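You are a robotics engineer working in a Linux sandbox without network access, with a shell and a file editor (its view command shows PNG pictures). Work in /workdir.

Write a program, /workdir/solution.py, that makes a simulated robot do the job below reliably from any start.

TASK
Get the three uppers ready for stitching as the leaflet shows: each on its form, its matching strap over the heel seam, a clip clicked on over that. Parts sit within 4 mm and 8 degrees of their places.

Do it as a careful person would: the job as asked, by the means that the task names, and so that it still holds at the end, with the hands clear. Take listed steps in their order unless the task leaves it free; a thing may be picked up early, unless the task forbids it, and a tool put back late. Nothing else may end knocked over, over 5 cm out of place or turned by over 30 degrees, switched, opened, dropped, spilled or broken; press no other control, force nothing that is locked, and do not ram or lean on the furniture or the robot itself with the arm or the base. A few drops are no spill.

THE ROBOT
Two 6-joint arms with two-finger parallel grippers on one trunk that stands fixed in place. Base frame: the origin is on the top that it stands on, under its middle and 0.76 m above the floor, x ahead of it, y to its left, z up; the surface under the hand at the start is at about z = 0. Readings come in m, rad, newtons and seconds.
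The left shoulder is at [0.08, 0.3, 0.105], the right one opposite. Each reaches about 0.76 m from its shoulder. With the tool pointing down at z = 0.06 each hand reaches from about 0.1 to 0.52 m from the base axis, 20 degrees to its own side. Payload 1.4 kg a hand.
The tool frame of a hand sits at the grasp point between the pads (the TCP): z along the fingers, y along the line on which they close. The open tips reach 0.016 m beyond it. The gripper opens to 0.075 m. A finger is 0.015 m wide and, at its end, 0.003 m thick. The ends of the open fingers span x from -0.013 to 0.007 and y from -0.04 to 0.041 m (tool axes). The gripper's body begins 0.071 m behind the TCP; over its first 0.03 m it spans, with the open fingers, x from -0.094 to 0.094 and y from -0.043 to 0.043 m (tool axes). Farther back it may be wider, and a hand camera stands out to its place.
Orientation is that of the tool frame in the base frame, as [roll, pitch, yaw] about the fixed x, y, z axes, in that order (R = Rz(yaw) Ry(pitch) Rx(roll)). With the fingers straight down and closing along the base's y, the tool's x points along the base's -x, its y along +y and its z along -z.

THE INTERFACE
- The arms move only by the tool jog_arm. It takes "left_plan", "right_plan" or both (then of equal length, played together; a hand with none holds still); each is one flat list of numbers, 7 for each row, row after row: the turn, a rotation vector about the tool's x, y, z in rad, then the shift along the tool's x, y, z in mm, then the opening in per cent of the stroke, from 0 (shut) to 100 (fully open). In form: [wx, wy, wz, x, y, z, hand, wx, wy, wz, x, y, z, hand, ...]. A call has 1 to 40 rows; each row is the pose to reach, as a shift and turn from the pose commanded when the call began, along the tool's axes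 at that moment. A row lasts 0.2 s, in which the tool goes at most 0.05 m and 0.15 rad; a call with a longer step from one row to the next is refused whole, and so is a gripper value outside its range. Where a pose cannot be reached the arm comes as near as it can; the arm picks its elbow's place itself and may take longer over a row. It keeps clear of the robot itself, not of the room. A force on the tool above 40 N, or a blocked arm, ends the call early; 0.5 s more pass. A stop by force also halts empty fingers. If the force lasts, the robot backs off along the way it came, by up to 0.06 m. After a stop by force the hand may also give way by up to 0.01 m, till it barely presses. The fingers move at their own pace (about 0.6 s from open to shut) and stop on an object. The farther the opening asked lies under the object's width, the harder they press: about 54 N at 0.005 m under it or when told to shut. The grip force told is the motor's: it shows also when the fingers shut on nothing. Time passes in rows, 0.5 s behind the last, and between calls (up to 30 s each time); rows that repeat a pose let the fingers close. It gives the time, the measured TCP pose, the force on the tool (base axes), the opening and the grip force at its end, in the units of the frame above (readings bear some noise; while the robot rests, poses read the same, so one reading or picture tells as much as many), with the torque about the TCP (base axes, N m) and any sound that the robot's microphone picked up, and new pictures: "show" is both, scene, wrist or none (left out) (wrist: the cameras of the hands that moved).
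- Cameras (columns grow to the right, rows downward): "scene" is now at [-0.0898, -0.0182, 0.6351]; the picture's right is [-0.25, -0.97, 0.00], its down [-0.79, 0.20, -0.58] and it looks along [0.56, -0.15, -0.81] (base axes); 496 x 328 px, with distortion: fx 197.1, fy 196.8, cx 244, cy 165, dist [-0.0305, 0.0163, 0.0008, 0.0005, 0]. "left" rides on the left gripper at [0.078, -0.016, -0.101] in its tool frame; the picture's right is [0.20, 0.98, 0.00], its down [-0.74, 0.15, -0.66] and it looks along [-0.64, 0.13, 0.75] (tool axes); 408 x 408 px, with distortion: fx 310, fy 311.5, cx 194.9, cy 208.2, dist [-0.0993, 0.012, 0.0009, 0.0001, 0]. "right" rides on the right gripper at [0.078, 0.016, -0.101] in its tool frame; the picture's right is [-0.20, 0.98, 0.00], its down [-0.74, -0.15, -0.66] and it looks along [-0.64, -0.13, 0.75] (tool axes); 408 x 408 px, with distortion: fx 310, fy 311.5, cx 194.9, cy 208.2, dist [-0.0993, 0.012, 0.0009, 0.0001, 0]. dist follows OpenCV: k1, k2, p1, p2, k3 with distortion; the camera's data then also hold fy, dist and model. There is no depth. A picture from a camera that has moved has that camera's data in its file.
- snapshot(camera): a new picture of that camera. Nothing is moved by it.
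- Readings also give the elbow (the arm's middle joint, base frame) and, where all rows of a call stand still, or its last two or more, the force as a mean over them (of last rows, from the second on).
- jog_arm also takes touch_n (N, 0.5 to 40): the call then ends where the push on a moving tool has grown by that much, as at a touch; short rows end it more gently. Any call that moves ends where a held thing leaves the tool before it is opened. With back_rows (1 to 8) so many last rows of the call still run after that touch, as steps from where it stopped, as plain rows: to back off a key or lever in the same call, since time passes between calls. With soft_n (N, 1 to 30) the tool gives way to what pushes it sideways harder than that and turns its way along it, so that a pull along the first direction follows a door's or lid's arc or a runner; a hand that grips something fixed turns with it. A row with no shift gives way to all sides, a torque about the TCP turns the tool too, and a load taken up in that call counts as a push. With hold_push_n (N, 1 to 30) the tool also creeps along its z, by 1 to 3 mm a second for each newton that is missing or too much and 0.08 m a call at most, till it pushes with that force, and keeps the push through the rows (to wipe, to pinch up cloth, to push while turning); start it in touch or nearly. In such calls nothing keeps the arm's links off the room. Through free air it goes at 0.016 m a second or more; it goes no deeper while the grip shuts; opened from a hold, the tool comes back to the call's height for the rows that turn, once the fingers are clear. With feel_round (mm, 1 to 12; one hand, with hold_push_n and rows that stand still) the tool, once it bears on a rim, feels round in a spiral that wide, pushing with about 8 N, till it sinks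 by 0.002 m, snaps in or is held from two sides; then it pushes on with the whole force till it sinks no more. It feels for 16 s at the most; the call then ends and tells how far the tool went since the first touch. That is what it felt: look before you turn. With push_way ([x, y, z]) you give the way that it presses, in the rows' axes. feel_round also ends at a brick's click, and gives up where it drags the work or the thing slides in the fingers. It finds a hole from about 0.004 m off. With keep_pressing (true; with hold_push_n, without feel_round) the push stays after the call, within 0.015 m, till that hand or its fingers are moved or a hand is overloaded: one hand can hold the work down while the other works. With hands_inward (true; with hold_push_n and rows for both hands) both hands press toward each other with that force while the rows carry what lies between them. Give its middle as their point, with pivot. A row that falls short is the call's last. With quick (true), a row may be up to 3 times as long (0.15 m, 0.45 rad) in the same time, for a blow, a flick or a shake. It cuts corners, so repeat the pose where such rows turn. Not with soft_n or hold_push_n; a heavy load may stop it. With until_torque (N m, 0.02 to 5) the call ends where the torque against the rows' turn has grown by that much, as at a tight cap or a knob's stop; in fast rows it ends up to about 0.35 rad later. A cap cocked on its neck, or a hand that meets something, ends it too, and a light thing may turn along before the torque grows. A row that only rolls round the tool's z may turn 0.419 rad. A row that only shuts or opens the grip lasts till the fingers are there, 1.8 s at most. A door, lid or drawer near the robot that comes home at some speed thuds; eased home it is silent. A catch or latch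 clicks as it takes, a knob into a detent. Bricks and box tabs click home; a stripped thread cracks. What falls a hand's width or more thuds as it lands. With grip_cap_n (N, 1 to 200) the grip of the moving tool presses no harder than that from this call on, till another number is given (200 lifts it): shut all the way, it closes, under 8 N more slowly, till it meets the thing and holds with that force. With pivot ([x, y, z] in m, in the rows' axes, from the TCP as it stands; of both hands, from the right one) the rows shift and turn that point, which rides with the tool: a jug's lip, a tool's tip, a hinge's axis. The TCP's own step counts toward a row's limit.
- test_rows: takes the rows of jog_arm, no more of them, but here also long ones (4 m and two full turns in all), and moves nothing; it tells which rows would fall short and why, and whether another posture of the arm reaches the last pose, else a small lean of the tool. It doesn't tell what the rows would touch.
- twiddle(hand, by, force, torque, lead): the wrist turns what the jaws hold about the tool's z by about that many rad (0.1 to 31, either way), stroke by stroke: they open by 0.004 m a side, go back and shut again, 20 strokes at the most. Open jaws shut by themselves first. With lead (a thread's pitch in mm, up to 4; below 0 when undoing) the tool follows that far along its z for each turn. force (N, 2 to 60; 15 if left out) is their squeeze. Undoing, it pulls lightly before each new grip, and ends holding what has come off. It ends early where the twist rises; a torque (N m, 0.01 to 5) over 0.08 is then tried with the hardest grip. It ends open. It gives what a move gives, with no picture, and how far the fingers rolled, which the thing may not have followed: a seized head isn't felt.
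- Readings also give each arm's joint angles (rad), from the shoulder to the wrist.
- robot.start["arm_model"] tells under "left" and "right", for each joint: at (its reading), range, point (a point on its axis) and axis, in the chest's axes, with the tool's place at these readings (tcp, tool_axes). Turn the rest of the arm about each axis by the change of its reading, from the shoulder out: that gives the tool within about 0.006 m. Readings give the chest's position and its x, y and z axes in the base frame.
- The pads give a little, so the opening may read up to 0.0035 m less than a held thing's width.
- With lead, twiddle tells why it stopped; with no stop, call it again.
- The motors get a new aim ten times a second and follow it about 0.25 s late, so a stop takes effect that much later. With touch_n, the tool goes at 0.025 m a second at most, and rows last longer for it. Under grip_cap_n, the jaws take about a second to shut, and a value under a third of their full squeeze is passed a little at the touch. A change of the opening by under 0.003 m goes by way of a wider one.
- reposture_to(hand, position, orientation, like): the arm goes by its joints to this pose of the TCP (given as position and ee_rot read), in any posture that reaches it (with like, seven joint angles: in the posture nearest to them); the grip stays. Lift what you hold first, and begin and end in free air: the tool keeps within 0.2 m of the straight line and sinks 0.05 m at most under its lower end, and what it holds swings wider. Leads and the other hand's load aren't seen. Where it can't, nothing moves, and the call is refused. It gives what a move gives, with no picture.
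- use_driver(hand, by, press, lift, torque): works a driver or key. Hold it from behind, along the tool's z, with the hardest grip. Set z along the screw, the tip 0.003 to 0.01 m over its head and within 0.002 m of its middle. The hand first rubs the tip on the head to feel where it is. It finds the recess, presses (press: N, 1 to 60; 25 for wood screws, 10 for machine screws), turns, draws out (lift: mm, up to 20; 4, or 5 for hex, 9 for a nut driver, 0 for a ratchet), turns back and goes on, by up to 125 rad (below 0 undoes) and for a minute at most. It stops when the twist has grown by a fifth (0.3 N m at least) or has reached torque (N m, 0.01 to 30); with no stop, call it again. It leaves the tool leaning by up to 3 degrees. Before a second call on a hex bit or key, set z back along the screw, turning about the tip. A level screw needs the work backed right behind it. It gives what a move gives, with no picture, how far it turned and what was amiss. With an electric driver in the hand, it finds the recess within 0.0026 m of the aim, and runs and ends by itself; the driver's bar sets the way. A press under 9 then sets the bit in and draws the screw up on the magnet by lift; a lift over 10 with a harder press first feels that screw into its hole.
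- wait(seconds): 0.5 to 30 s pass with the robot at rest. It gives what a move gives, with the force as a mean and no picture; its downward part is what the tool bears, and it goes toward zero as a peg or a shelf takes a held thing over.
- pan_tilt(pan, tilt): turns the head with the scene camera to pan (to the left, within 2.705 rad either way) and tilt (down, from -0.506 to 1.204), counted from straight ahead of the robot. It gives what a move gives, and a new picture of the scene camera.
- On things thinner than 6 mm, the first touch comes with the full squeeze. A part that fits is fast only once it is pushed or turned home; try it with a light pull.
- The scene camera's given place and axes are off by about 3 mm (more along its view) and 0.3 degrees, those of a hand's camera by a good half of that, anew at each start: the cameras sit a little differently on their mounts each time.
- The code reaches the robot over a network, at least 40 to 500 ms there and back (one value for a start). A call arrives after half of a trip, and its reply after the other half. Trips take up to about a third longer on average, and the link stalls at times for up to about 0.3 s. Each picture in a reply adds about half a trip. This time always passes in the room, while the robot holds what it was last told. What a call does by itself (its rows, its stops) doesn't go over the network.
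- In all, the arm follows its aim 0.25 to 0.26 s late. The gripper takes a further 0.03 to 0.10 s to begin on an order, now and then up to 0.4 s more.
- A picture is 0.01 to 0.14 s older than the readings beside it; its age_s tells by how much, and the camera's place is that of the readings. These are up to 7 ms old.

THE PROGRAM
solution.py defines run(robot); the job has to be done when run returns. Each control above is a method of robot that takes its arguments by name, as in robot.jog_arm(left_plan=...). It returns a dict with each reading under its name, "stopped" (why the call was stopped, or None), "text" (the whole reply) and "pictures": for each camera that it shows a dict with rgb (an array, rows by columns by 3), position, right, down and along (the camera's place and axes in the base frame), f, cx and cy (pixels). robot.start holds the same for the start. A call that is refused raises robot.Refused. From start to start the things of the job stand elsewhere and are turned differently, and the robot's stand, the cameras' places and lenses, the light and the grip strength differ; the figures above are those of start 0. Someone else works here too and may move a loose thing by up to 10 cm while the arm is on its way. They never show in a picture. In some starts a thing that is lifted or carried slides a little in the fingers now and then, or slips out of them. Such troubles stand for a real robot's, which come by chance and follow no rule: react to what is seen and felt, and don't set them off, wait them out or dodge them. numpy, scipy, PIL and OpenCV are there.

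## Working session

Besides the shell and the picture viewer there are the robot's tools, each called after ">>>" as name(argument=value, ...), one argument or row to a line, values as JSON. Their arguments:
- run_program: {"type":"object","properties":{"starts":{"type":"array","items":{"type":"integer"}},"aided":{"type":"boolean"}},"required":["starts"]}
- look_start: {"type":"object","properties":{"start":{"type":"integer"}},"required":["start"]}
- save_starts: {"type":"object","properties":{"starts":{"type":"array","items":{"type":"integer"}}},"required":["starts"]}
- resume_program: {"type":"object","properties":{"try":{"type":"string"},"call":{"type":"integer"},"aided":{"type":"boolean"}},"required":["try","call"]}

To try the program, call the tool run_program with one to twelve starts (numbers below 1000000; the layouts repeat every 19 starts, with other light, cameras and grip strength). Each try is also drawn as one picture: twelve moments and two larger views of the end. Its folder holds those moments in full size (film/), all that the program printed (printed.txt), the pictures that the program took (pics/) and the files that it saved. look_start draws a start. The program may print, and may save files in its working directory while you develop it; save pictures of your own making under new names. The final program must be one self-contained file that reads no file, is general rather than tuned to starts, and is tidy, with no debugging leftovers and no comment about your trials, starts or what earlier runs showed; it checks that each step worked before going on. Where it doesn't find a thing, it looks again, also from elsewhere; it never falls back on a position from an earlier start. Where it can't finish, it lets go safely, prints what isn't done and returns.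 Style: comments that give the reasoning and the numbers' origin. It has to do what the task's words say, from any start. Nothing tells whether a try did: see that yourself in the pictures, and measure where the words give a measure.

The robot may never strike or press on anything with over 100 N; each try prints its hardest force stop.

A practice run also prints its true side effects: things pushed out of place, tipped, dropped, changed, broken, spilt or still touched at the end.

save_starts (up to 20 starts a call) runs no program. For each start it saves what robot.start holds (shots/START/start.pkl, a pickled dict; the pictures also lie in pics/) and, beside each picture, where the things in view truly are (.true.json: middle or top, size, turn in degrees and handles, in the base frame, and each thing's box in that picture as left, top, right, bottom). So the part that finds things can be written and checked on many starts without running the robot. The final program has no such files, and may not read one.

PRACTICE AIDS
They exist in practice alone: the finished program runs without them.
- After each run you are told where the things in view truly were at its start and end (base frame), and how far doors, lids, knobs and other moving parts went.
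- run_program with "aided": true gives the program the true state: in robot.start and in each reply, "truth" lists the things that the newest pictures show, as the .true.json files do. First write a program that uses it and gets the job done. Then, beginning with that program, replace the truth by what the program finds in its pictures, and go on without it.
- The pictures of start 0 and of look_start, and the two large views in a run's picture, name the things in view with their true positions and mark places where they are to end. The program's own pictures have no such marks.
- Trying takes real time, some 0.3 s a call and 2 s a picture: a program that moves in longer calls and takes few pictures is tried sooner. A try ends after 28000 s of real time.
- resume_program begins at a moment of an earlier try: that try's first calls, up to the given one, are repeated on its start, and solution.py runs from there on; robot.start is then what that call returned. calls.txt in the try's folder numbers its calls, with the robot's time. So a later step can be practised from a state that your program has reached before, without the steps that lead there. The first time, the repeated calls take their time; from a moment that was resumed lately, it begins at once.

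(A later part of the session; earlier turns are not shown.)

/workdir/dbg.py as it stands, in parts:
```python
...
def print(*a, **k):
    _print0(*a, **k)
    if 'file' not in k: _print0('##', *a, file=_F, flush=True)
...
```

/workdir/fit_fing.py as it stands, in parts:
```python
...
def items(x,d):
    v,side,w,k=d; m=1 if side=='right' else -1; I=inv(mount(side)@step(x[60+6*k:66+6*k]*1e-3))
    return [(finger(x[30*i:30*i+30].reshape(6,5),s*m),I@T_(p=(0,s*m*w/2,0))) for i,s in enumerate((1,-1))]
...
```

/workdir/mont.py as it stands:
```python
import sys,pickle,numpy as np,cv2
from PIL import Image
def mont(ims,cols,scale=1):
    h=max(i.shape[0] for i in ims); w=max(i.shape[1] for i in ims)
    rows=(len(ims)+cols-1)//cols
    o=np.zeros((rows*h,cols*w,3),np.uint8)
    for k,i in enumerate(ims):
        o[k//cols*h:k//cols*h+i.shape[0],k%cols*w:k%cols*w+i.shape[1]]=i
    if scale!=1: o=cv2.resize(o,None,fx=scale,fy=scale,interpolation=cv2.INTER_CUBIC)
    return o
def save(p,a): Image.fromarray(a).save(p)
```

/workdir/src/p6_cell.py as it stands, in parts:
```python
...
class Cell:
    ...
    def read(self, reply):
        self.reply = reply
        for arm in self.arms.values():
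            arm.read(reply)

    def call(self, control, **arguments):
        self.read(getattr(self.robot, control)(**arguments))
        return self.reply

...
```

```bash
cd /workdir && cat src/p5*.py src/p6*.py
```

```text
# ----------------------------------------------------------------------------------- motion

class Trouble(Exception):
    """A step did not work out; the text says what was seen or felt."""


STROKE = 0.075
JOINT_MARGIN = 0.02  # the arm rests up to 0.01 rad off its command; twice that is kept from a joint's end
# Points on the fingers, the gripper's body with the camera, and the wrist (tool axes).
HAND_POINTS = MM * np.array(
    [(0, y, 16) for y in (-41, 0, 41)] + [(x, y, -28) for x in (-44, 7) for y in (-52, 52)]
    + [(x, y, z) for x in (-80, -30, 20) for y in (-60, 0, 60) for z in (-60, -100)]
    + [(x, y, z) for x in (60, 94) for y in (-35, 35) for z in (-71, -120)]
    + [(x, y, z) for x in (-85, 0) for y in (-40, 40) for z in (-160, -220)])


def clearance(points, boxes):
    """Each point's distance from the nearest box (pose, low corner, high corner); negative inside."""
    least = np.full(points.shape[:-1], np.inf)
    for T, low, high in boxes:
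        local = moved(inverse(T), points)
        out = np.maximum(low - local, local - high)
        least = np.minimum(least, np.linalg.norm(np.maximum(out, 0), axis=-1) + np.minimum(out.max(-1), 0))
    return least


class Arm:
    """One arm with its gripper and camera.  All poses that it is given are true ones."""

    def __init__(self, cell, side):
        self.cell, self.side, self.held, self.opening = cell, side, None, STROKE
        belief, way = cell.belief, 1 if side == "right" else -1
        self.tool = Tool(belief, side)
        # The camera's nominal mount; at each start it sits about a millimetre off that.
        self.camera = Part(belief, side + " camera")
        self.camera.put(self.tool, frame([-0.2025 * way, 0.9793, 0], [-0.6426, -0.1329 * way, 0.7546],
                                         [0.0778, 0.016 * way, -0.1007]), spread(1, 1, 2, 0.15, 0.15, 0.15))
        self.fingers = Part(belief, "fingers")
        self.housing = Part(belief, "housing", block((-60, 14), (-75, 75), (-100, -50), FINGER))
        self.camera.blinds = [self.fingers, self.housing]
        for part in self.camera.blinds:
            part.put(self.tool, np.eye(4), np.zeros(6))

    def read(self, reply):
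        self.reading = shift(*reply[self.side + "_position"])
        self.reading[:3, :3] = Rotation.from_euler("xyz", reply[self.side + "_ee_rot"]).as_matrix()
        self.width = reply[self.side + "_grip_width"]
        self.force = np.array(reply[self.side + "_wrist_force"])
        self.tool.read(self.reading)
        self.fingers.mesh = fingers_mesh(self.width)

    def outline(self):
        """Generous blocks round the whole arm, for what it hides from the head's camera."""
        _, shoulder, elbow, wrist, _, _, tool = chain(self.side, self.tool.joints)
        return (block((-50, 50), (-50, 50), (-105, 45), FINGER).placed(shift(*SHOULDER[self.side]))
                + block((-42, 42), (-50, 50), (-42, 305), FINGER).placed(shoulder)
                + block((-95, 10), (-45, 45), (0, 280), FINGER).placed(elbow)
                + block((-90, 45), (-50, 50), (-35, 115), FINGER).placed(wrist)
                + block((-85, 100), (-65, 65), (-170, -55), FINGER).placed(tool)
                + block((-50, 12), (-55, 55), (-55, 20), FINGER).placed(tool))

    def margin(self, *poses):
        return min(self.tool.reading_for(T)[2] for T in poses) - JOINT_MARGIN

    def within_reach(self, T):
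        """The pose itself or, since the wrist cannot bend far enough higher up, with the fingers leant outward."""
        across = np.cross(T[:3, 3] - SHOULDER[self.side], [0, 0, 1])
        across = T[:3, :3].T @ across / np.linalg.norm(across)
        leant = (T @ step(np.r_[0, 0, 0, across * lean * DEG]) for lean in range(0, 46, 3))
        return next((pose for pose in leant if self.margin(pose) > 0), T)

    def jog(self, steps, **options):
        """One call; `steps` lead from where the hand is.  Tells whether a touch ended it."""
        plan = [float(v) for x in steps for v in (*x[3:], *x[:3] / MM, 100 * self.opening / STROKE)]
        reply = self.cell.call("jog_arm", **{self.side + "_plan": plan}, **options)
        if self.held and self.width < self.held.thickness / 2:
            lost, self.held = self.held, None
            lost.anchor = None
            raise Trouble(f"the {lost.name} has left the fingers")
        if reply["stopped"] and "touch_n" not in options:
            raise Trouble(f"the {self.side} arm was stopped: {reply['stopped']}")
        return bool(reply["stopped"])

    def follow(self, readings, **options):
        """Rows count from the hand's reading, so the arm's lag never adds up from call to call."""
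        readings = list(readings) + [readings[-1]]  # the last row lets the arm come to rest
        return any(self.jog([gap(self.reading, T) for T in readings[k:k + 30]], **options)
                   for k in range(0, len(readings), 30))

    def grip(self, opening):
        self.opening = float(np.clip(opening, 0, STROKE))
        self.jog([np.zeros(6)] * 3)

    def glide(self, goal, stride=0.015, **options):
        """Go straight to `goal`."""
        goal, _, margin = self.tool.reading_for(goal)
        if margin < 0:
            raise Trouble(f"the {self.side} arm cannot reach the pose")
        way = gap(self.reading, goal)
        rows = int(max(np.linalg.norm(way[:3]) / stride, np.linalg.norm(way[3:]) / 0.08)) + 1
        return self.follow([self.reading @ step(way * (k + 1) / rows) for k in range(rows)], **options)

    def rise(self, height):
        """Go straight up, or as far as the arm can without leaning."""
        for part in (1, 0.8, 0.6, 0.4, 0.2):
            goal = shift(z=height * part) @ self.tool.pose()
            if self.margin(goal) > -JOINT_MARGIN / 2:
                self.glide(goal, stride=0.008)
                return

    def settle(self, goal, tolerance=0.6 * MM):
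        """Friction leaves the hand 1 to 3 mm off its command: steer the rest away."""
        for _ in range(5):
            error = gap(self.tool.pose(), goal)
            if np.linalg.norm(error[:3]) > 0.01 or np.linalg.norm(error[3:]) > 0.08:
                self.glide(goal)
            elif np.linalg.norm(error[:3]) > tolerance or np.linalg.norm(error[3:]) > 0.7 * DEG:
                self.jog([0.8 * error])
            else:
                return

    def lower(self, goal, limit, stride=2.5 * MM):
        """Go down to `goal` in short calls that each steer back to the vertical line through it.

        Ends early once the hand bears `limit` newtons more than it began with; tells if so."""
        unloaded = self.force[2]
        for _ in range(int((self.tool.pose()[2, 3] - goal[2, 3]) / stride) + 8):
            now = self.tool.pose()
            left = now[2, 3] - goal[2, 3]
            if left < 0.4 * MM:
                return False
            # A gain of 0.6 sideways keeps the joints' stick and slip from swinging up.
            down = np.r_[now[2, :3], 0, 0, 0] * -min(left + 0.3 * MM, stride)
            self.jog([down + 0.6 * gap(now, shift(z=left) @ goal)])
            if self.force[2] - unloaded > limit:
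                return True
        return True

    def body_points(self, held=None, hold=None):
        """Points (tool axes) that must stay clear, with those of a part held at pose `hold`."""
        points = HAND_POINTS.copy()
        if held:
            points[:7, 1] *= ramp(held.thickness / STROKE, -0.3, 1)
            points = np.vstack([points, moved(hold, held.mesh.points[::len(held.mesh.points) // 60 + 1])])
        return points

    def travel(self, goal):
        """Go to `goal` by the joints, on the shortest of some routes that keeps clear of things."""
        def joints_for(T):
            joints = self.tool.reading_for(self.within_reach(T))[1]
            return np.clip(joints, JOINT_LOW + JOINT_MARGIN, JOINT_HIGH - JOINT_MARGIN)

        def raised(T, height):
            return shift(z=max(height - T[2, 3], 0)) @ T

        start, boxes = self.tool.pose(), self.cell.obstacles(self.held)
        points = self.body_points(self.held, self.held.local() if self.held else None)
        routes = []
        for height, radius in itertools.product((0, 0.10, 0.13, 0.16, 0.2), (None, 0.3, 0.24)):
            stops = [joints_for(raised(T, height)) for T in (start, goal)]
            if radius:  # draw the hand in on the way, as round the leaflet's edge
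                between = [self.tool.true_pose(stops[0] + (stops[1] - stops[0]) * part) for part in (0.2, 0.8)]
                outs = [T[:2, 3] - SHOULDER[self.side][:2] for T in between]
                stops[1:1] = [joints_for(shift(*out * (radius / np.linalg.norm(out) - 1)) @ T)
                              for T, out in zip(between, outs)]
            stops = [self.tool.joints] + stops + [joints_for(goal)]
            path = np.vstack([np.linspace(a, b, int(abs(b - a).max() / 0.05) + 2)[1:] for a, b in zip(stops, stops[1:])])
            swept = np.array([moved(self.tool.true_pose(joints), points) for joints in path])
            tight = np.maximum(0.03 - clearance(swept, boxes).min(1), 0) / 0.01
            routes.append((np.sum(tight ** 3) + abs(np.diff(stops, axis=0)).sum(), stops))
        stops = min(routes, key=lambda route: route[0])[1]
        readings = []
        for a, b in zip(stops, stops[1:]):
            # Rows of 35 mm and 0.11 rad leave room for the lag below the 50 mm and 0.15 rad allowed.
            fine = [chain(self.side, joints)[-1] for joints in np.linspace(a, b, 11)]
            hops = np.array([gap(A, B) for A, B in zip(fine, fine[1:])]) * 10 / np.repeat([0.035, 0.11], 3)
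            rows = int(np.linalg.norm(hops.reshape(-1, 3), axis=1).max()) + 1
            readings += [chain(self.side, joints)[-1] for joints in np.linspace(a, b, rows + 1)[1:]]
        self.follow(readings)

    def park(self, swing, reach=0.3):
        """Wait high above the table, turned by `swing` degrees about the shoulder."""
        goal = shift(*SHOULDER[self.side][:2]) @ turn(Z, swing * DEG) @ shift(reach, 0, 0.17) @ pointing(0, 22)
        if np.linalg.norm(gap(self.tool.pose(), goal)[:3]) > 0.03:
            self.travel(goal)


# ------------------------------------------------------------------------------- the cell

ON_TABLE = spread(6, 6, 0.3, 0.2, 0.2, 3)  # a loose thing: flat on the table, but it may have been nudged
ON_SLOT = spread(2, 0.5, 0.3, 2, 1, 1.5)   # straps and clips slide along their plate and rail
GOOD = 0.6  # share of borders matched: a right fit has over 0.7, a wrong one under 0.5
# Swing (degrees) and reach of the right and the left arm, and the head's pan, for views past the arms.
LOOKOUTS = [((-50, 0.3), (35, 0.3), 0), ((50, 0.45), (35, 0.3), -0.7),
            ((-75, 0.42), (70, 0.42), 0.15), ((70, 0.45), (70, 0.42), -0.95)]


class Cell:
    """The robot and what it knows of the things round it."""

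    def __init__(self, robot):
        self.robot, self.belief = robot, Belief()
        self.arms = {side: Arm(self, side) for side in ("right", "left")}
        self.head = Part(self.belief, "head camera")
        self.shade = Part(self.belief, "robot")
        self.shade.anchor, self.head.blinds = np.eye(4), [self.shade]
        self.board = self.new("board", board_mesh(), WOOD)
        self.holder = self.new("holder", holder_mesh(), WOOD)
        self.uppers = {paint: self.new(f"{NAMES[paint]} upper", upper_mesh(paint), paint, 0.055) for paint in SEAT}
        self.straps = {paint: self.new(f"{NAMES[paint]} strap", ribbon(STRAP, STRAP_THICKNESS, paint), paint, 0.008)
                       for paint in SEAT}
        self.clips = [self.new("clip", clip_mesh(), YELLOW, 0.0054) for _ in CLIP_SLOTS]
        self.things = [self.board, self.holder, *self.uppers.values(), *self.straps.values(), *self.clips]
        for clip, slot in zip(self.clips, CLIP_SLOTS):
            clip.put(self.holder, slot, ON_SLOT)
        self.read(robot.start)
        self.rated = []

    def new(self, name, mesh, paint, thickness=None):
        part = Part(self.belief, name, mesh, paint)
        part.thickness = thickness  # between the fingers
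        return part

    def read(self, reply):
        self.reply = reply
        for arm in self.arms.values():
            arm.read(reply)

    def call(self, control, **arguments):
        self.read(getattr(self.robot, control)(**arguments))
        return self.reply

    def riders(self, part):
        return [thing for thing in self.things if thing.parent is part and thing.anchor is not None]

    def obstacles(self, *but):
        """Boxes round everything that the hands and what they hold must not meet."""
        boxes = [(shift(z=-1), -np.ones(3) * [2, 2, 1], np.ones(3) * [2, 2, 1]),  # the table
                 (shift(), np.array([-0.3, -0.045, 0]), np.array([0.045, 0.045, 1]))]  # the head's pole
        for shoulder in SHOULDER.values():  # each arm's foot plate and first two joints
            boxes += [(shift(*shoulder[:2]), np.array([-0.05, -0.1, 0]), np.array([0.05, 0.1, 0.025])),
                      (shift(*shoulder[:2]), np.array([-0.05, -0.05, 0]), np.array([0.055, 0.05, 0.15]))]
        if self.board.known():  # the leaflet stands behind the board's toe end and leans away from it
            boxes.append((self.board.pose() @ shift(0, 0.155) @ turn(X, -15 * DEG),
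                          np.array([-0.24, 0, -0.05]), np.array([0.24, 0.2, 0.3])))
        return boxes + [(thing.pose(), thing.mesh.points.min(0), thing.mesh.points.max(0))
                        for thing in self.things if thing.known() and thing not in but]

    # -- looking

    def fit(self, view, camera, subjects, start=None):
        others = [part for part in self.things + camera.blinds if part.known() and part not in subjects]
        return Fit(view, camera, subjects, others, start)

    def hidden(self, view, camera):
        """Which pixels the robot itself covers."""
        grid = np.stack(np.meshgrid(*[np.arange(1, size, 3) for size in view.size]), -1)
        back = inverse(camera.pose())
        owner = cast([(part.mesh, back @ part.pose()) for part in camera.blinds], view.rays(grid))[2]
        covered = (owner >= 0).reshape(grid.shape[:2]).astype(np.uint8)
        return cv2.resize(covered, tuple(view.size), interpolation=cv2.INTER_NEAREST) > 0

    def search(self, view, camera, part, poses, shifts, sigma):
        """Try the part at all `poses` and `shifts` (its own axes); keep the best if it is convincing.

        Without a `sigma` for the part's new pose, the part is where it was and the camera is not."""
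        riders, hidden = self.riders(part), self.hidden(view, camera)

        def match(T, offsets, x=None):
            back = inverse(camera.pose(x))
            items = [(part.mesh, back @ T)] + [(rider.mesh, back @ T @ rider.local()) for rider in riders]
            scores = scan(view, items, offsets @ (back @ T)[:3, :3].T, hidden)
            return scores.max(), T @ shift(*offsets[scores.argmax()])

        before, rated = part.anchor, []
        base = inverse(part.parent.pose()) if part.parent else np.eye(4)
        for area, T in sorted((match(T, shifts) for T in poses), key=lambda hit: -hit[0])[:5]:
            if area > 0.1:
                if sigma is not None:
                    part.put(part.parent, base @ T, sigma)
                fit = self.fit(view, camera, [part], inverse(camera.pose()) @ T if sigma is None else None)
                area = match(part.pose(fit.x), np.zeros((1, 3)), fit.x)[0]
                self.rated.append((round(area, 2), round(fit.share(part), 2), fit.shown[part], part.pose(fit.x)))
                if fit.share(part) > GOOD and area > 0.35:
                    rated.append((area * fit.share(part), part.anchor, fit))
        part.anchor = before
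        if rated:
            _, part.anchor, fit = max(rated, key=lambda choice: choice[0])
            fit.accept()
        return bool(rated)

    def spot(self, view, part):
        """Look for a part all over the table in a picture of the head's camera."""
        eye = self.head.pose()
        blobs = cv2.GaussianBlur(view.maps[part.paint] * ~self.hidden(view, self.head), (0, 0), 3.5)
        v, u = np.nonzero((blobs == cv2.dilate(blobs, np.ones((17, 17)))) & (blobs > 0.25))
        rays = view.rays(np.c_[u, v][np.argsort(-blobs[v, u])]) @ eye[:3, :3].T
        seeds = eye[:3, 3] + rays * ((0.02 - eye[2, 3]) / np.minimum(rays[:, 2:], -1e-3))
        # Board and holder must be within the right arm's reach; the left can hand uppers on to it.
        reach = 0.82 if part in self.uppers.values() else 0.6
        seeds = [seed for seed in seeds if seed[0] > -0.05 and np.linalg.norm(seed - SHOULDER["right"]) < reach][:5]
        # The blob may lie anywhere on the part.
        poses = [shift(*seed[:2]) @ turn(Z, yaw * DEG) for seed in seeds for yaw in range(0, 360, 15)]
        return self.search(view, self.head, part, poses, grid_of(*part.mesh.points.max(0)[:2]), ON_TABLE)

    def overview(self, picture):
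        """The view of the head's camera, with the robot as it stands in it."""
        view, self.head.anchor = View(picture), frame(picture["right"], picture["along"], picture["position"])
        foot = block((-45, 45), (-45, 45), (0, 40), FINGER)  # of the head's pole, which slants backward
        self.shade.mesh = foot + self.arms["right"].outline() + self.arms["left"].outline()
        return view

    def find(self, *parts):
        """Find parts with the head's camera, moving the arms out of its way."""
        for part in parts:
            part.put(None, None, ON_TABLE)
        for right, left, pan in LOOKOUTS:
            self.arms["left"].park(*left)
            self.arms["right"].park(*right)
            view = self.overview(self.call("pan_tilt", pan=pan, tilt=0.98)["pictures"]["scene"])
            for part in parts:
                if not part.known() and self.spot(view, part):
                    part.loosen(ON_TABLE)  # this camera's place is itself some millimetres off
            if all(part.known() for part in parts):
                return
        raise Trouble("not found: " + ", ".join(part.name for part in parts if not part.known()))

    def look(self, arm, *wanted):
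        """Fit parts in a new picture of the hand's camera; returns those that are not as expected.

        The board and the empty fingers are fitted too: they tie down the camera."""
        self.view = view = View(self.call("snapshot", camera=arm.side)["pictures"][arm.side])
        subjects = list(dict.fromkeys([*wanted, self.board] + ([] if arm.held else [arm.fingers])))
        while subjects:
            fit = self.fit(view, arm.camera, subjects)
            wrong = [part for part in subjects if fit.share(part) < GOOD and (fit.shown[part] or part in wanted)]
            if not wrong:
                fit.accept()
                break
            subjects.remove(min(wrong, key=fit.share))
        return [part for part in wanted if part not in subjects]


def grid_of(x, y):
    """Some 400 shifts that cover so much to either side."""
    pitch = np.sqrt(x * y) / 10
    return np.array([(a, b, 0) for a in np.arange(-x, x + pitch / 2, pitch) for b in np.arange(-y, y + pitch / 2, pitch)])
```

```bash
cd /workdir && cat src/p7*.py dbg.py build.py show.py; ls runs runs/008_start3; cat runs/008_start3/trace.txt
```

```text
# ---------------------------------------------------------------------------------- the job

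# A strap's fold rests on the rim, half a wall in from the heel's outside and 0.7 mm more, since
# the wall curves away under its edges.  The clip rests on the fold.
HOOK = {paint: shift(-1.8 * MM * size, (-120.2 * size + WALL / 2 + 0.7) * MM, 56.1 * MM * size)
        for paint, size in SIZE.items()}
CLIP_SEAT = shift(z=STRAP_THICKNESS * MM)
IN_HAND_UPPER = spread(0.5, 2, 2, 2, 1.5, 1.5)
IN_HAND_SMALL = spread(1, 0.3, 1, 1.5, 1.5, 1.5)
SEATED = spread(0.7, 0.7, 0.15, 0.1, 0.1, 0.4)
LET_GO = spread(1.5, 1, 1.5, 2, 3, 2)


def up(T, height):
    return shift(z=height) @ T


def upper_grips(upper):
    """Across the waist, the tips 15 mm over the foot, the camera behind the heel or the toe."""
    return [shift(0.5 * MM, -0.035 * SIZE[upper.paint], 0.031) @ pointing(yaw, lean)
            for yaw in (90, -90) for lean in (8, 0, 16, -8, 22)]


def pinches(height):
    """Across a strap's or clip's thickness, the middle of the pads' last 12 mm at this height of it."""
    return [shift(z=height) @ pointing(yaw, lean) @ shift(1.5 * MM, 0, -10 * MM)
            for yaw in (0, 180) for lean in (10, 5, 15, 0, 20, -5, 25, -10)]


STRAP_GRIPS, CLIP_GRIPS = pinches(-4.5 * MM), pinches(9.5 * MM)


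class Job:
    def __init__(self, robot):
        self.cell = Cell(robot)
        self.right, self.left = self.cell.arms["right"], self.cell.arms["left"]

    def ease(self, arm, part, grip, places, lift):
        """How easily the arm can hold the part so at all these places and `lift` above; below 0: not."""
        poses = [T @ grip for T in places]
        margin = arm.margin(*poses, *[up(T, lift) for T in poses])
        if margin < 0:
            return margin
        points = np.array([moved(T, HAND_POINTS[7:]) for T in poses])
        return min(margin, 0.15, 5 * clearance(points, self.cell.obstacles(part)).min() + 0.02)

    def best_grip(self, arm, part, grips, places, lift):
        eases = [self.ease(arm, part, grip, places, lift) - 1e-3 * k for k, grip in enumerate(grips)]
        return grips[np.argmax(eases)] if max(eases) > 0 else None

    def locate(self, arm, part, sigma, turns=(-16, -8, 0, 8, 16)):
        """Look at a thing on the table; if it is not as expected, search within 5 cm."""
        cell = self.cell
        part.loosen(sigma)
        if len(turns) == 5 and not cell.look(arm, part):
            return True
        poses = [part.pose() @ turn(Z, angle * DEG) for angle in turns]
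        return cell.search(cell.view, arm.camera, part, poses, grid_of(0.05, 0.05), sigma)

    def calibrate(self):
        """Views of the bolted board from several sides reveal the right arm's errors."""
        cell, arm = self.cell, self.right
        cell.board.loosen(spread(4, 4, 0.1, 0.05, 0.05, 0.5))
        seen = 0
        for yaw, x, y in [(90, 0, -0.05), (130, 0.06, -0.04), (175, 0.06, -0.06), (60, -0.12, -0.05),
                          (5, -0.05, -0.05), (50, 0.02, -0.1)]:
            arm.travel(cell.board.pose() @ shift(x, y, 0.13) @ pointing(yaw, 12))
            if seen:
                seen += not cell.look(arm, cell.board)
            else:
                cell.view = View(cell.call("snapshot", camera=arm.side)["pictures"][arm.side])
                poses = [cell.board.pose() @ turn(Z, angle * DEG) for angle in range(-9, 10, 3)]
                seen += cell.search(cell.view, arm.camera, cell.board, poses, grid_of(0.04, 0.04), None)
        if seen < 3:
            raise Trouble("the hand's camera does not see the board")

    def close_on(self, arm, part, flat):
        """Shut the fingers and take the part into the hand; the pads centre it along its axis `flat`."""
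        arm.grip(0)
        if abs(arm.width - part.thickness) > 0.5 * part.thickness:
            raise Trouble(f"the fingers closed to {arm.width / MM:.1f} mm on the {part.name}")
        hold = inverse(arm.tool.pose()) @ part.pose()
        hold[1, 3] = 0
        axis = hold[:3, flat] * np.sign(hold[1, flat])
        hold[:3, :3] = step(np.r_[0, 0, 0, np.cross(axis, [0, 1, 0])])[:3, :3] @ hold[:3, :3]
        arm.held = part
        part.put(arm.tool, hold, IN_HAND_UPPER if flat == X else IN_HAND_SMALL)

    def check_hold(self, arm, *near):
        part = arm.held
        part.loosen(IN_HAND_UPPER if part.thickness > 0.02 else IN_HAND_SMALL)
        wrong = self.cell.look(arm, part, *near)
        print("hold", part.name, gap(np.eye(4), part.anchor)[:3] * 1e3, self.cell.belief.x[part.slots] * [1e3, 1e3, 1e3, 57, 57, 57], [p.name for p in wrong])

    def let_go(self, arm, parent, opening, sigma):
        part, arm.held = arm.held, None
        part.put(parent, inverse(parent.pose()) @ part.pose() if parent else levelled(part.pose()), sigma)
        arm.grip(opening)

    def take_upper(self, arm, upper, grips, place):
        for _ in range(5):
            grip = self.best_grip(arm, upper, grips, [upper.pose(), place], 0.02)
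            if grip is None:
                raise Trouble(f"no way to hold the {upper.name}")
            hover = up(upper.pose() @ grip, 0.065)
            arm.opening = STROKE
            arm.travel(hover)
            if not self.locate(arm, upper, ON_TABLE):
                self.cell.find(upper)
            elif np.linalg.norm(gap(hover, up(upper.pose() @ grip, 0.065))[:3]) < 0.02:
                break
        else:
            raise Trouble(f"the {upper.name} is not where it was seen")
        arm.settle(arm.within_reach(up(upper.pose() @ grip, 0.035)), 2 * MM)
        arm.glide(upper.pose() @ grip, touch_n=12)
        self.locate(arm, upper, ON_TABLE)
        arm.settle(upper.pose() @ grip, 1.5 * MM)
        self.close_on(arm, upper, X)
        arm.rise(0.03)
        self.check_hold(arm)

    def seat_upper(self, upper):
        cell, arm = self.cell, self.right
        seat = SEAT[upper.paint]
        self.take_upper(arm, upper, upper_grips(upper), cell.board.pose() @ seat)

        def goal(height):
            return up(cell.board.pose() @ seat @ inverse(upper.local()), height)

        arm.travel(goal(0.035))
        self.check_hold(arm)
        arm.settle(goal(0.018), 1 * MM)
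        self.check_hold(arm)
        arm.settle(goal(0.016), 1 * MM)
        arm.lower(goal(-1 * MM), 8, stride=4 * MM)
        self.let_go(arm, cell.board, STROKE, spread(2, 2, 2, 1.5, 2, 1.5))
        arm.rise(0.05)
        wrong = cell.look(arm, upper)
        print("seated", upper.name, gap(seat, upper.local()) * [1e3, 1e3, 1e3, 57, 57, 57], [p.name for p in wrong])
        upper.put(cell.board, levelled(upper.local(), seat[2, 3]), SEATED)

    def survey_holder(self):
        cell, arm, holder = self.cell, self.right, self.cell.holder
        views = [holder.pose() @ turn(Z, side * DEG) @ shift(-0.05, 0, 0.13) @ pointing(0, 10) for side in (0, 180)]
        arm.travel(max(views, key=lambda T: arm.margin(arm.within_reach(T))))
        cell.look(arm)
        if not self.locate(arm, holder, ON_TABLE, (-10, 0, 10, 170, 180, 190)):
            raise Trouble("holder")
        slide = np.outer(np.arange(-20, 21) * MM, [1, 0, 0])
        for strap in cell.straps.values():
            strap.put(holder, None, ON_SLOT)
            cell.search(cell.view, arm.camera, strap, [holder.pose() @ slot for slot in STRAP_SLOTS], slide, ON_SLOT)

    def take_small(self, part, grip):
        cell, arm = self.cell, self.right
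        arm.opening = 0.022
        arm.travel(up(part.pose() @ grip, 0.04))
        base = part.parent
        base.loosen(ON_TABLE if base is cell.holder else SEATED)
        print("above", part.name, [p.name for p in cell.look(arm, part, base, *cell.riders(base))])
        arm.settle(up(part.pose() @ grip, 0.014), 1 * MM)
        print("near", part.name, [p.name for p in cell.look(arm, part, base, *cell.riders(base))])
        arm.lower(part.pose() @ grip, 8, stride=4 * MM)
        arm.settle(part.pose() @ grip)
        self.close_on(arm, part, Y)
        arm.rise(0.05)
        self.check_hold(arm)

    def hang(self, strap, upper):
        cell, arm = self.cell, self.right

        def goal(height, out=0.):
            return upper.pose() @ HOOK[upper.paint] @ shift(0, -out, height) @ inverse(strap.local())

        arm.travel(goal(0.057, 0.006))
        upper.loosen(SEATED)
        self.check_hold(arm, upper)
        arm.settle(goal(0.028, 0.004), 1.5 * MM)
        self.check_hold(arm, upper)
        arm.settle(goal(0.027))
        self.check_hold(arm, upper)
        print("lower", arm.lower(goal(1.5 * MM), 6), gap(goal(0), arm.tool.pose()) * [1e3, 1e3, 1e3, 57, 57, 57])
        self.let_go(arm, upper, 0.02, LET_GO)
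        arm.rise(0.025)
        wrong = cell.look(arm, strap, upper)
        print("hung", strap.name, gap(HOOK[upper.paint], strap.local()) * [1e3, 1e3, 1e3, 57, 57, 57], [p.name for p in wrong])

    def fit_strap(self, strap):
        cell, arm = self.cell, self.right
        hooks = {upper: upper.pose() @ HOOK[upper.paint] for upper in cell.uppers.values() if not cell.riders(upper)}
        own = cell.uppers[strap.paint]
        grip = self.best_grip(arm, strap, STRAP_GRIPS, [strap.pose(), hooks[own]], 0.028)
        if grip is None:
            for upper in sorted(hooks, key=lambda upper: abs(hooks[upper][1, 3] - SHOULDER["right"][1])):
                grip = self.best_grip(arm, strap, STRAP_GRIPS, [strap.pose(), hooks[upper]], 0.028)
                if grip is not None and self.best_grip(arm, strap, STRAP_GRIPS, [hooks[upper], hooks[own]], 0.028) is not None:
                    break
            else:
                raise Trouble("no way for the strap")
            self.take_small(strap, grip)
            self.hang(strap, upper)
            grip = self.best_grip(arm, strap, STRAP_GRIPS, [strap.pose(), hooks[own]], 0.028)
        self.take_small(strap, grip)
        self.hang(strap, own)

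    def fit_clip(self, clip, upper):
        cell, arm = self.cell, self.right
        strap = cell.straps[upper.paint]
        seats = [upper.pose() @ HOOK[upper.paint] @ CLIP_SEAT @ turn(Z, way) for way in (0, np.pi)]
        ease, k, j = max((self.ease(arm, clip, grip, [clip.pose(), seat], 0.022) - 1e-3 * j, k, j)
                         for k, seat in enumerate(seats) for j, grip in enumerate(CLIP_GRIPS))
        self.take_small(clip, CLIP_GRIPS[j])

        def goal(height):
            return upper.pose() @ HOOK[upper.paint] @ CLIP_SEAT @ turn(Z, k * np.pi) @ shift(z=height) @ inverse(clip.local())

        arm.travel(goal(0.035))
        upper.loosen(SEATED)
        self.check_hold(arm, upper, strap)
        arm.settle(goal(0.02))
        self.check_hold(arm, upper, strap)
        print("push", arm.lower(goal(-3 * MM), 25, stride=2 * MM), gap(goal(0), arm.tool.pose()) * [1e3, 1e3, 1e3, 57, 57, 57])
        self.let_go(arm, upper, 0.02, LET_GO)
        arm.rise(0.03)
        wrong = cell.look(arm, clip, strap, upper)
        print("clipped", gap(HOOK[upper.paint] @ CLIP_SEAT @ turn(Z, k * np.pi), clip.local()) * [1e3, 1e3, 1e3, 57, 57, 57], [p.name for p in wrong])


def run(robot):
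    job = Job(robot)
    cell = job.cell
    cell.find(cell.board, cell.holder, *cell.uppers.values())
    job.calibrate()
    for paint in (BLACK, BLUE, RED):
        job.seat_upper(cell.uppers[paint])
    job.survey_holder()
    for paint in (RED, BLACK, BLUE):
        job.fit_strap(cell.straps[paint])
    for clip, paint in zip(cell.clips, (RED, BLACK, BLUE)):
        job.fit_clip(clip, cell.uppers[paint])
    job.right.park(-50)
# ---- development only
import pickle as _pk, time as _tm, traceback as _tb
np.set_printoptions(precision=1, suppress=True, linewidth=200)
_LOG, _N = [], [0]
def _draw(fit, k=2):
    v = fit.view; im = cv2.resize((255*(v.rgb/255)**0.75).astype(np.uint8), None, fx=k, fy=k, interpolation=cv2.INTER_CUBIC)
    for part, o in zip(fit.subjects, fit.outlines):
        T = inverse(fit.camera.pose(fit.x)) @ part.pose(fit.x); uv = v.pixel(moved(T, o.points)); e = abs(o.misses(T)[0])
        for u, m, c in zip(uv, e, o.clear):
            cv2.circle(im, tuple(np.round(((u+.5)*k-.5)*16).astype(int)), 13, (0, 255, 0) if c > 0.3 and m < 1 else (255, 0, 255), -1, cv2.LINE_AA, 4)
    return im[::-1, ::-1].copy() if 'head' not in fit.camera.name else im
_F = open('trace.txt', 'w')
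def _t(*a): print(*a, file=_F, flush=True)
_fit0 = Cell.fit
def _fit(self, view, camera, subjects, start=None):
    f = _fit0(self, view, camera, subjects, start); _N[0] += 1
    _t(f'  fit{_N[0]} c{len(_LOG)}', ' '.join(f'{p.name}:{f.matched[p]}/{f.shown[p]}' for p in subjects), 'cam', gap(camera.pose(), camera.pose(f.x))*[1e3, 1e3, 1e3, 57, 57, 57])
    cv2.imwrite(f'fit{_N[0]:03d}.jpg', _draw(f)[..., ::-1], [cv2.IMWRITE_JPEG_QUALITY, 88])
    return f
Cell.fit = _fit
_call0 = Cell.call
def _call(self, control, **k):
    r = _call0(self, control, **k); _LOG.append((control, k, dict(r)))
    odd = [l for l in r['text'].split('\n') if not l.startswith(('left_', 'right_', 'chest', 'head', 'time', 'right joints', 'left joints'))]
    if control == 'jog_arm':
        s = 'right' if 'right_plan' in k else 'left'; a = self.arms[s]
        _t(f'c{len(_LOG)} t{r["time"]:.0f} {s[0]} n{len(k[s+"_plan"])//7}', a.tool.pose()[:3, 3]*1e3, 'F', a.force, f'w{a.width*1e3:.1f}', r['stopped'] or '', *odd)
    elif odd: _t(control, *odd)
    return r
Cell.call = _call
_init0 = Cell.__init__
def _init(self, robot): _init0(self, robot); globals()['_CELL'] = self
Cell.__init__ = _init
_print0 = print
def print(*a, **k):
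    _print0(*a, **k)
    if 'file' not in k: _print0('##', *a, file=_F, flush=True)
_run0 = run
def run(robot):
    t = _tm.process_time()
    try: _run0(robot)
    except Exception: print(_tb.format_exc()[-900:])
    for p in _CELL.things:
        if p.known(): _t('END', p.name, p.pose()[:3, 3]*1e3, round(heading(p.pose())/DEG, 1), p.parent and p.parent.name)
    _t('arm', _CELL.belief.x[_CELL.arms['right'].tool.slots][12:]/DEG)
    print('calls', len(_LOG), 'cpu', round(_tm.process_time()-t), 'time', _CELL.reply['time'])
    _pk.dump((dict(robot.start), _LOG), open('log.pkl', 'wb'))
import glob,sys
src=''.join(open(f).read() for f in sorted(glob.glob('/workdir/src/p*.py')))
open('/workdir/main.py','w').write(src.rstrip()+'\n')
open('/workdir/solution.py','w').write(src.rstrip()+'\n'+''.join('\n\n'+open(f).read() for f in sys.argv[1:]))
import sys,numpy as np,cv2
from PIL import Image
from mont import *
# usage: show.py out cols scale flip files...
out,cols,scale,flip=sys.argv[1],int(sys.argv[2]),float(sys.argv[3]),int(sys.argv[4])
ims=[]
for f in sys.argv[5:]:
    a=np.array(Image.open(f).convert('RGB'))
    if flip and 'scene' not in f: a=a[::-1,::-1].copy()
    a=cv2.resize(a,None,fx=scale,fy=scale,interpolation=cv2.INTER_CUBIC)
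    cv2.putText(a,f.split('/')[-1][:-4],(4,16),0,0.5,(255,255,0),1)
    ims.append(a)
save(out,mont(ims,cols))
runs:
002_start0
003_start0
004_start0
005_start0
005_start3
005_start6
006_start0
007_start0
007_start1
007_start14
007_start7
008_start3

runs/008_start3:
calls.txt
film
film.png
fit001.jpg
fit002.jpg
fit003.jpg
fit004.jpg
fit005.jpg
fit006.jpg
fit007.jpg
fit008.jpg
fit009.jpg
fit010.jpg
fit011.jpg
fit012.jpg
fit013.jpg
fit014.jpg
fit015.jpg
fit016.jpg
fit017.jpg
fit018.jpg
fit019.jpg
fit020.jpg
fit021.jpg
fit022.jpg
fit023.jpg
fit024.jpg
fit025.jpg
fit026.jpg
fit027.jpg
fit028.jpg
fit029.jpg
fit030.jpg
pics
printed.txt
solution.py
trace.txt
c1 t3 l n10 [306.2 472.1 168.6] F [0.7 0.1 0.3] w74.9 
c2 t6 r n12 [ 253.5 -529.   169.8] F [ 0.5 -0.4  0.6] w74.8 
  fit1 c3 board:107/107 cam [0. 0. 0. 0. 0. 0.]
  fit2 c3 board:107/107 cam [0. 0. 0. 0. 0. 0.]
  fit3 c3 board:107/107 cam [0. 0. 0. 0. 0. 0.]
  fit4 c3 board:107/107 cam [0. 0. 0. 0. 0. 0.]
  fit5 c3 board:34/103 cam [ 0. -0.  0.  0.  0.  0.]
  fit6 c3 holder:2/2 cam [-0.  0.  0.  0.  0.  0.]
  fit7 c3 holder:0/4 cam [0. 0. 0. 0. 0. 0.]
  fit8 c3 holder:1/1 cam [0. 0. 0. 0. 0. 0.]
  fit9 c3 red upper:12/12 cam [0. 0. 0. 0. 0. 0.]
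  fit10 c3 red upper:9/9 cam [-0.  0.  0.  0.  0.  0.]
  fit11 c3 red upper:1/9 cam [0. 0. 0. 0. 0. 0.]
  fit12 c3 red upper:6/7 cam [0. 0. 0. 0. 0. 0.]
  fit13 c3 red upper:10/10 cam [0. 0. 0. 0. 0. 0.]
  fit14 c3 black upper:28/28 cam [-0. -0.  0.  0.  0.  0.]
  fit15 c3 black upper:26/26 cam [-0. -0.  0.  0.  0.  0.]
  fit16 c3 black upper:4/11 cam [0. 0. 0. 0. 0. 0.]
  fit17 c3 black upper:6/12 cam [0. 0. 0. 0. 0. 0.]
  fit18 c3 black upper:2/9 cam [-0.  0.  0.  0.  0.  0.]
  fit19 c3 blue upper:27/29 cam [-0.  0.  0.  0.  0.  0.]
  fit20 c3 blue upper:28/29 cam [0. 0. 0. 0. 0. 0.]
c4 t40 r n24 [350.1  42.8 169.5] F [-1.2 -1.8 -0.6] w74.8 
  fit21 c5 holder:17/17 cam [0. 0. 0. 0. 0. 0.]
  fit22 c5 holder:16/16 cam [0. 0. 0. 0. 0. 0.]
  fit23 c5 holder:19/22 cam [0. 0. 0. 0. 0. 0.]
  fit24 c5 holder:21/22 cam [0. 0. 0. 0. 0. 0.]
  fit25 c5 holder:20/21 cam [-0.  0.  0.  0.  0.  0.]
  fit26 c5 red upper:23/25 cam [-0.  0. -0.  0.  0.  0.]
  fit27 c5 red upper:23/25 cam [0. 0. 0. 0. 0. 0.]
  fit28 c5 red upper:27/28 cam [-0.  0. -0.  0.  0.  0.]
  fit29 c5 red upper:26/27 cam [-0.  0.  0.  0.  0.  0.]
  fit30 c5 red upper:5/20 cam [-0.  0.  0.  0.  0.  0.]
c6 t55 r n13 [ 246.4 -226.5  128.7] F [-0.2  0.2 -0.2] w74.8 
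## ecent call last):
  File "solution.py", line 1265, in run
    try: _run0(robot)
         ~~~~~^^^^^^^
  File "solution.py", line 1214, in run
    job.calibrate()
    ~~~~~~~~~~~~~^^
  File "solution.py", line 1052, in calibrate
    cell.view = View(cell.call("snapshot", camera=arm.side)["pictures"][arm.side])
                     ~~~~~~~~~^^^^^^^^^^^^^^^^^^^^^^^^^^^^^
  File "solution.py", line 1247, in _call
    r = _call0(self, control, **k); _LOG.append((control, k, dict(r)))
  File "solution.py", line 862, in call
    self.read(getattr(self.robot, control)(**arguments))
    ~~~~~~~~~^^^^^^^^^^^^^^^^^^^^^^^^^^^^^^^^^^^^^^^^^^^
  File "solution.py", line 859, in read
    arm.read(reply)
    ~~~~~~~~^^^^^^^
  File "solution.py", line 677, in read
    self.reading = shift(*reply[self.side + "_position"])
                          ~~~~~^^^^^^^^^^^^^^^^^^^^^^^^^
KeyError: 'right_position'

END board [ 296.  -228.    -0.1] -89.8 None
END holder [ 177.8 -524.6   -0. ] -92.0 None
END red upper [ 319.3 -593.6    0. ] -168.3 None
END black upper [312.   15.2  -0. ] -92.8 None
END blue upper [231.7 156.3  -0. ] -95.1 None
END clip [ 154.2 -476.7   39.8] -92.0 holder
END clip [ 152.5 -523.6   39.8] -92.0 holder
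END clip [ 150.8 -570.6   39.8] -92.0 holder
arm [0. 0. 0. 0. 0. 0. 0. 0. 0.]
```

```bash
cd /workdir && python3 - <<'E'
import re
s=open('src/p6_cell.py').read()
s=s.replace('''    def call(self, control, **arguments):
        self.read(getattr(self.robot, control)(**arguments))
        return self.reply
''','''    def call(self, control, **arguments):
        reply = getattr(self.robot, control)(**arguments)
        if "time" in reply and "right_position" in reply:  # a snapshot comes without readings
            self.read(reply)
        return reply
''')
open('src/p6_cell.py','w').write(s)
E
python3 build.py dbg.py && python3 -c "
import pickle
s,l=pickle.load(open('runs/008_start3/log.pkl','rb'))
print(l[-1][2]['text']); print({k:v for k,v in l[2][2]['pictures']['scene'].items() if k!='rgb'})
print({k:v for k,v in s['pictures']['right'].items() if k!='rgb'})"
```

```text
Traceback (most recent call last):
  File "<string>", line 3, in <module>
    s,l=pickle.load(open('runs/008_start3/log.pkl','rb'))
                    ~~~~^^^^^^^^^^^^^^^^^^^^^^^^^^^^^^^^
FileNotFoundError: [Errno 2] No such file or directory: 'runs/008_start3/log.pkl'
```

>>> run_program(
  starts=[3],
)

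```text
start 3: the program ran to its end; ended at 222 s after 112 calls; force stops 0; side effects: none; picture: runs/009_start3/film.png
truly, at the start (base frame, m): red moulded upper middle [0.319, -0.593, 0.027], turned -167.0 degrees; red folded strap middle [0.198, -0.572, 0.043], turned -93.0 degrees; black moulded upper middle [0.309, 0.016, 0.028], turned -93.0 degrees; black folded strap middle [0.202, -0.478, 0.043], turned -93.0 degrees; blue moulded upper middle [0.229, 0.157, 0.029], turned -96.0 degrees; blue folded strap middle [0.2, -0.525, 0.043], turned -93.0 degrees; binding clip middle [0.152, -0.476, 0.04], turned -93.0 degrees; binding clip middle [0.15, -0.523, 0.04], turned -93.0 degrees; binding clip middle [0.148, -0.57, 0.04], turned -93.0 degrees; leaflet middle [0.549, -0.221, 0.135], turned -92.0 degrees; white bow middle [0.4, 0.475, 0.005], turned -82.0 degrees; parts rest middle [0.25, 0.512, 0.008], turned -90.0 degrees; steel shank middle [0.19, 0.47, 0.017], turned -90.0 degrees; right insole middle [0.245, 0.55, 0.017], turned -90.0 degrees; strap holder middle [0.175, -0.524, 0.032], turned -93.0 degrees
truly, at the end (base frame, m): red moulded upper middle [0.291, -0.114, 0.039], turned -90.0 degrees; red folded strap middle [0.198, -0.572, 0.043], turned -93.0 degrees; black moulded upper middle [0.294, -0.23, 0.04], turned -89.0 degrees; black folded strap middle [0.202, -0.478, 0.043], turned -93.0 degrees; blue moulded upper middle [0.297, -0.345, 0.041], turned -89.0 degrees; blue folded strap middle [0.2, -0.525, 0.043], turned -93.0 degrees; binding clip middle [0.152, -0.476, 0.04], turned -93.0 degrees; binding clip middle [0.15, -0.523, 0.04], turned -93.0 degrees; binding clip middle [0.148, -0.57, 0.04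], turned -93.0 degrees; strap holder middle [0.175, -0.524, 0.032], turned -93.0 degrees; parts rest middle [0.25, 0.512, 0.008], turned -90.0 degrees; white bow middle [0.4, 0.475, 0.005], turned -82.0 degrees; leaflet middle [0.549, -0.221, 0.135], turned -92.0 degrees
hold black upper [-31.2   0.   34.6] [-0.5  0.   0.1  0.1  0.5 -0.3] []
hold black upper [-31.2   0.5  34.5] [-0.1 -0.  -0.  -0.   0.1  0. ] []
hold black upper [-31.2   0.6  34.6] [-0.  -0.  -0.  -0.  -0.1  0. ] []
seated black upper [ 0.4  1.5 -0.1 -0.2  0.4 -0.1] []
hold blue upper [-25.4   0.   42.6] [-0.4  0.9 -0.3  0.1 -0.1 -0.2] []
hold blue upper [-26.2   0.4  43.1] [-0.6 -0.1 -1.9 -2.1  0.2  1.3] []
hold blue upper [-25.6   1.   44.9] [-0.1  0.1  0.  -0.   0.   0. ] []
seated blue upper [ 0.3  0.7  1.2  0.1  0.6 -0.3] []
hold red upper [-28.9   0.   36. ] [-0.7  0.   0.8 -0.1  0.5 -0.1] []
hold red upper [-29.    0.7  35.2] [  1.5  -0.6 -25.9 -10.   -2.    0.3] []
hold red upper [-24.8  -0.6  60.7] [ 0.4  0.4  0.   0.6 -0.2  0. ] []
seated red upper [-0.3  1.5  0.9  0.2 -1.   0.1] []
File "solution.py", line 1267, in run
    try: _run0(robot)
         ~~~~~^^^^^^^
  File "solution.py", line 1221, in run
    job.fit_strap(cell.straps[paint])
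    ~~~~~~~~~~~~~^^^^^^^^^^^^^^^^^^^^
  File "solution.py", line 1175, in fit_strap
    grip = self.best_grip(arm, strap, STRAP_GRIPS, [strap.pose(), hooks[own]], 0.028)
                                                    ~~~~~~~~~~^^
  File "solution.py", line 504, in pose
    return self.parent.pose(x) @ self.local(x) if self.parent else self.local(x)
                                 ~~~~~~~~~~^^^
  File "solution.py", line 501, in local
    return self.anchor @ step((self.belief.x if x is None else x)[self.slots])
           ~~~~~~~~~~~~^~~~~~~~~~~~~~~~~~~~~~~~~~~~~~~~~~~~~~~~~~~~~~~~~~~~~~~
ValueError: matmul: Input operand 0 does not have enough dimensions (has 0, gufunc core with signature (n?,k),(k,m?)->(n?,m?) requires 1)

calls 112 cpu 69 time 221.8
```

View /workdir/runs/009_start3/film.png

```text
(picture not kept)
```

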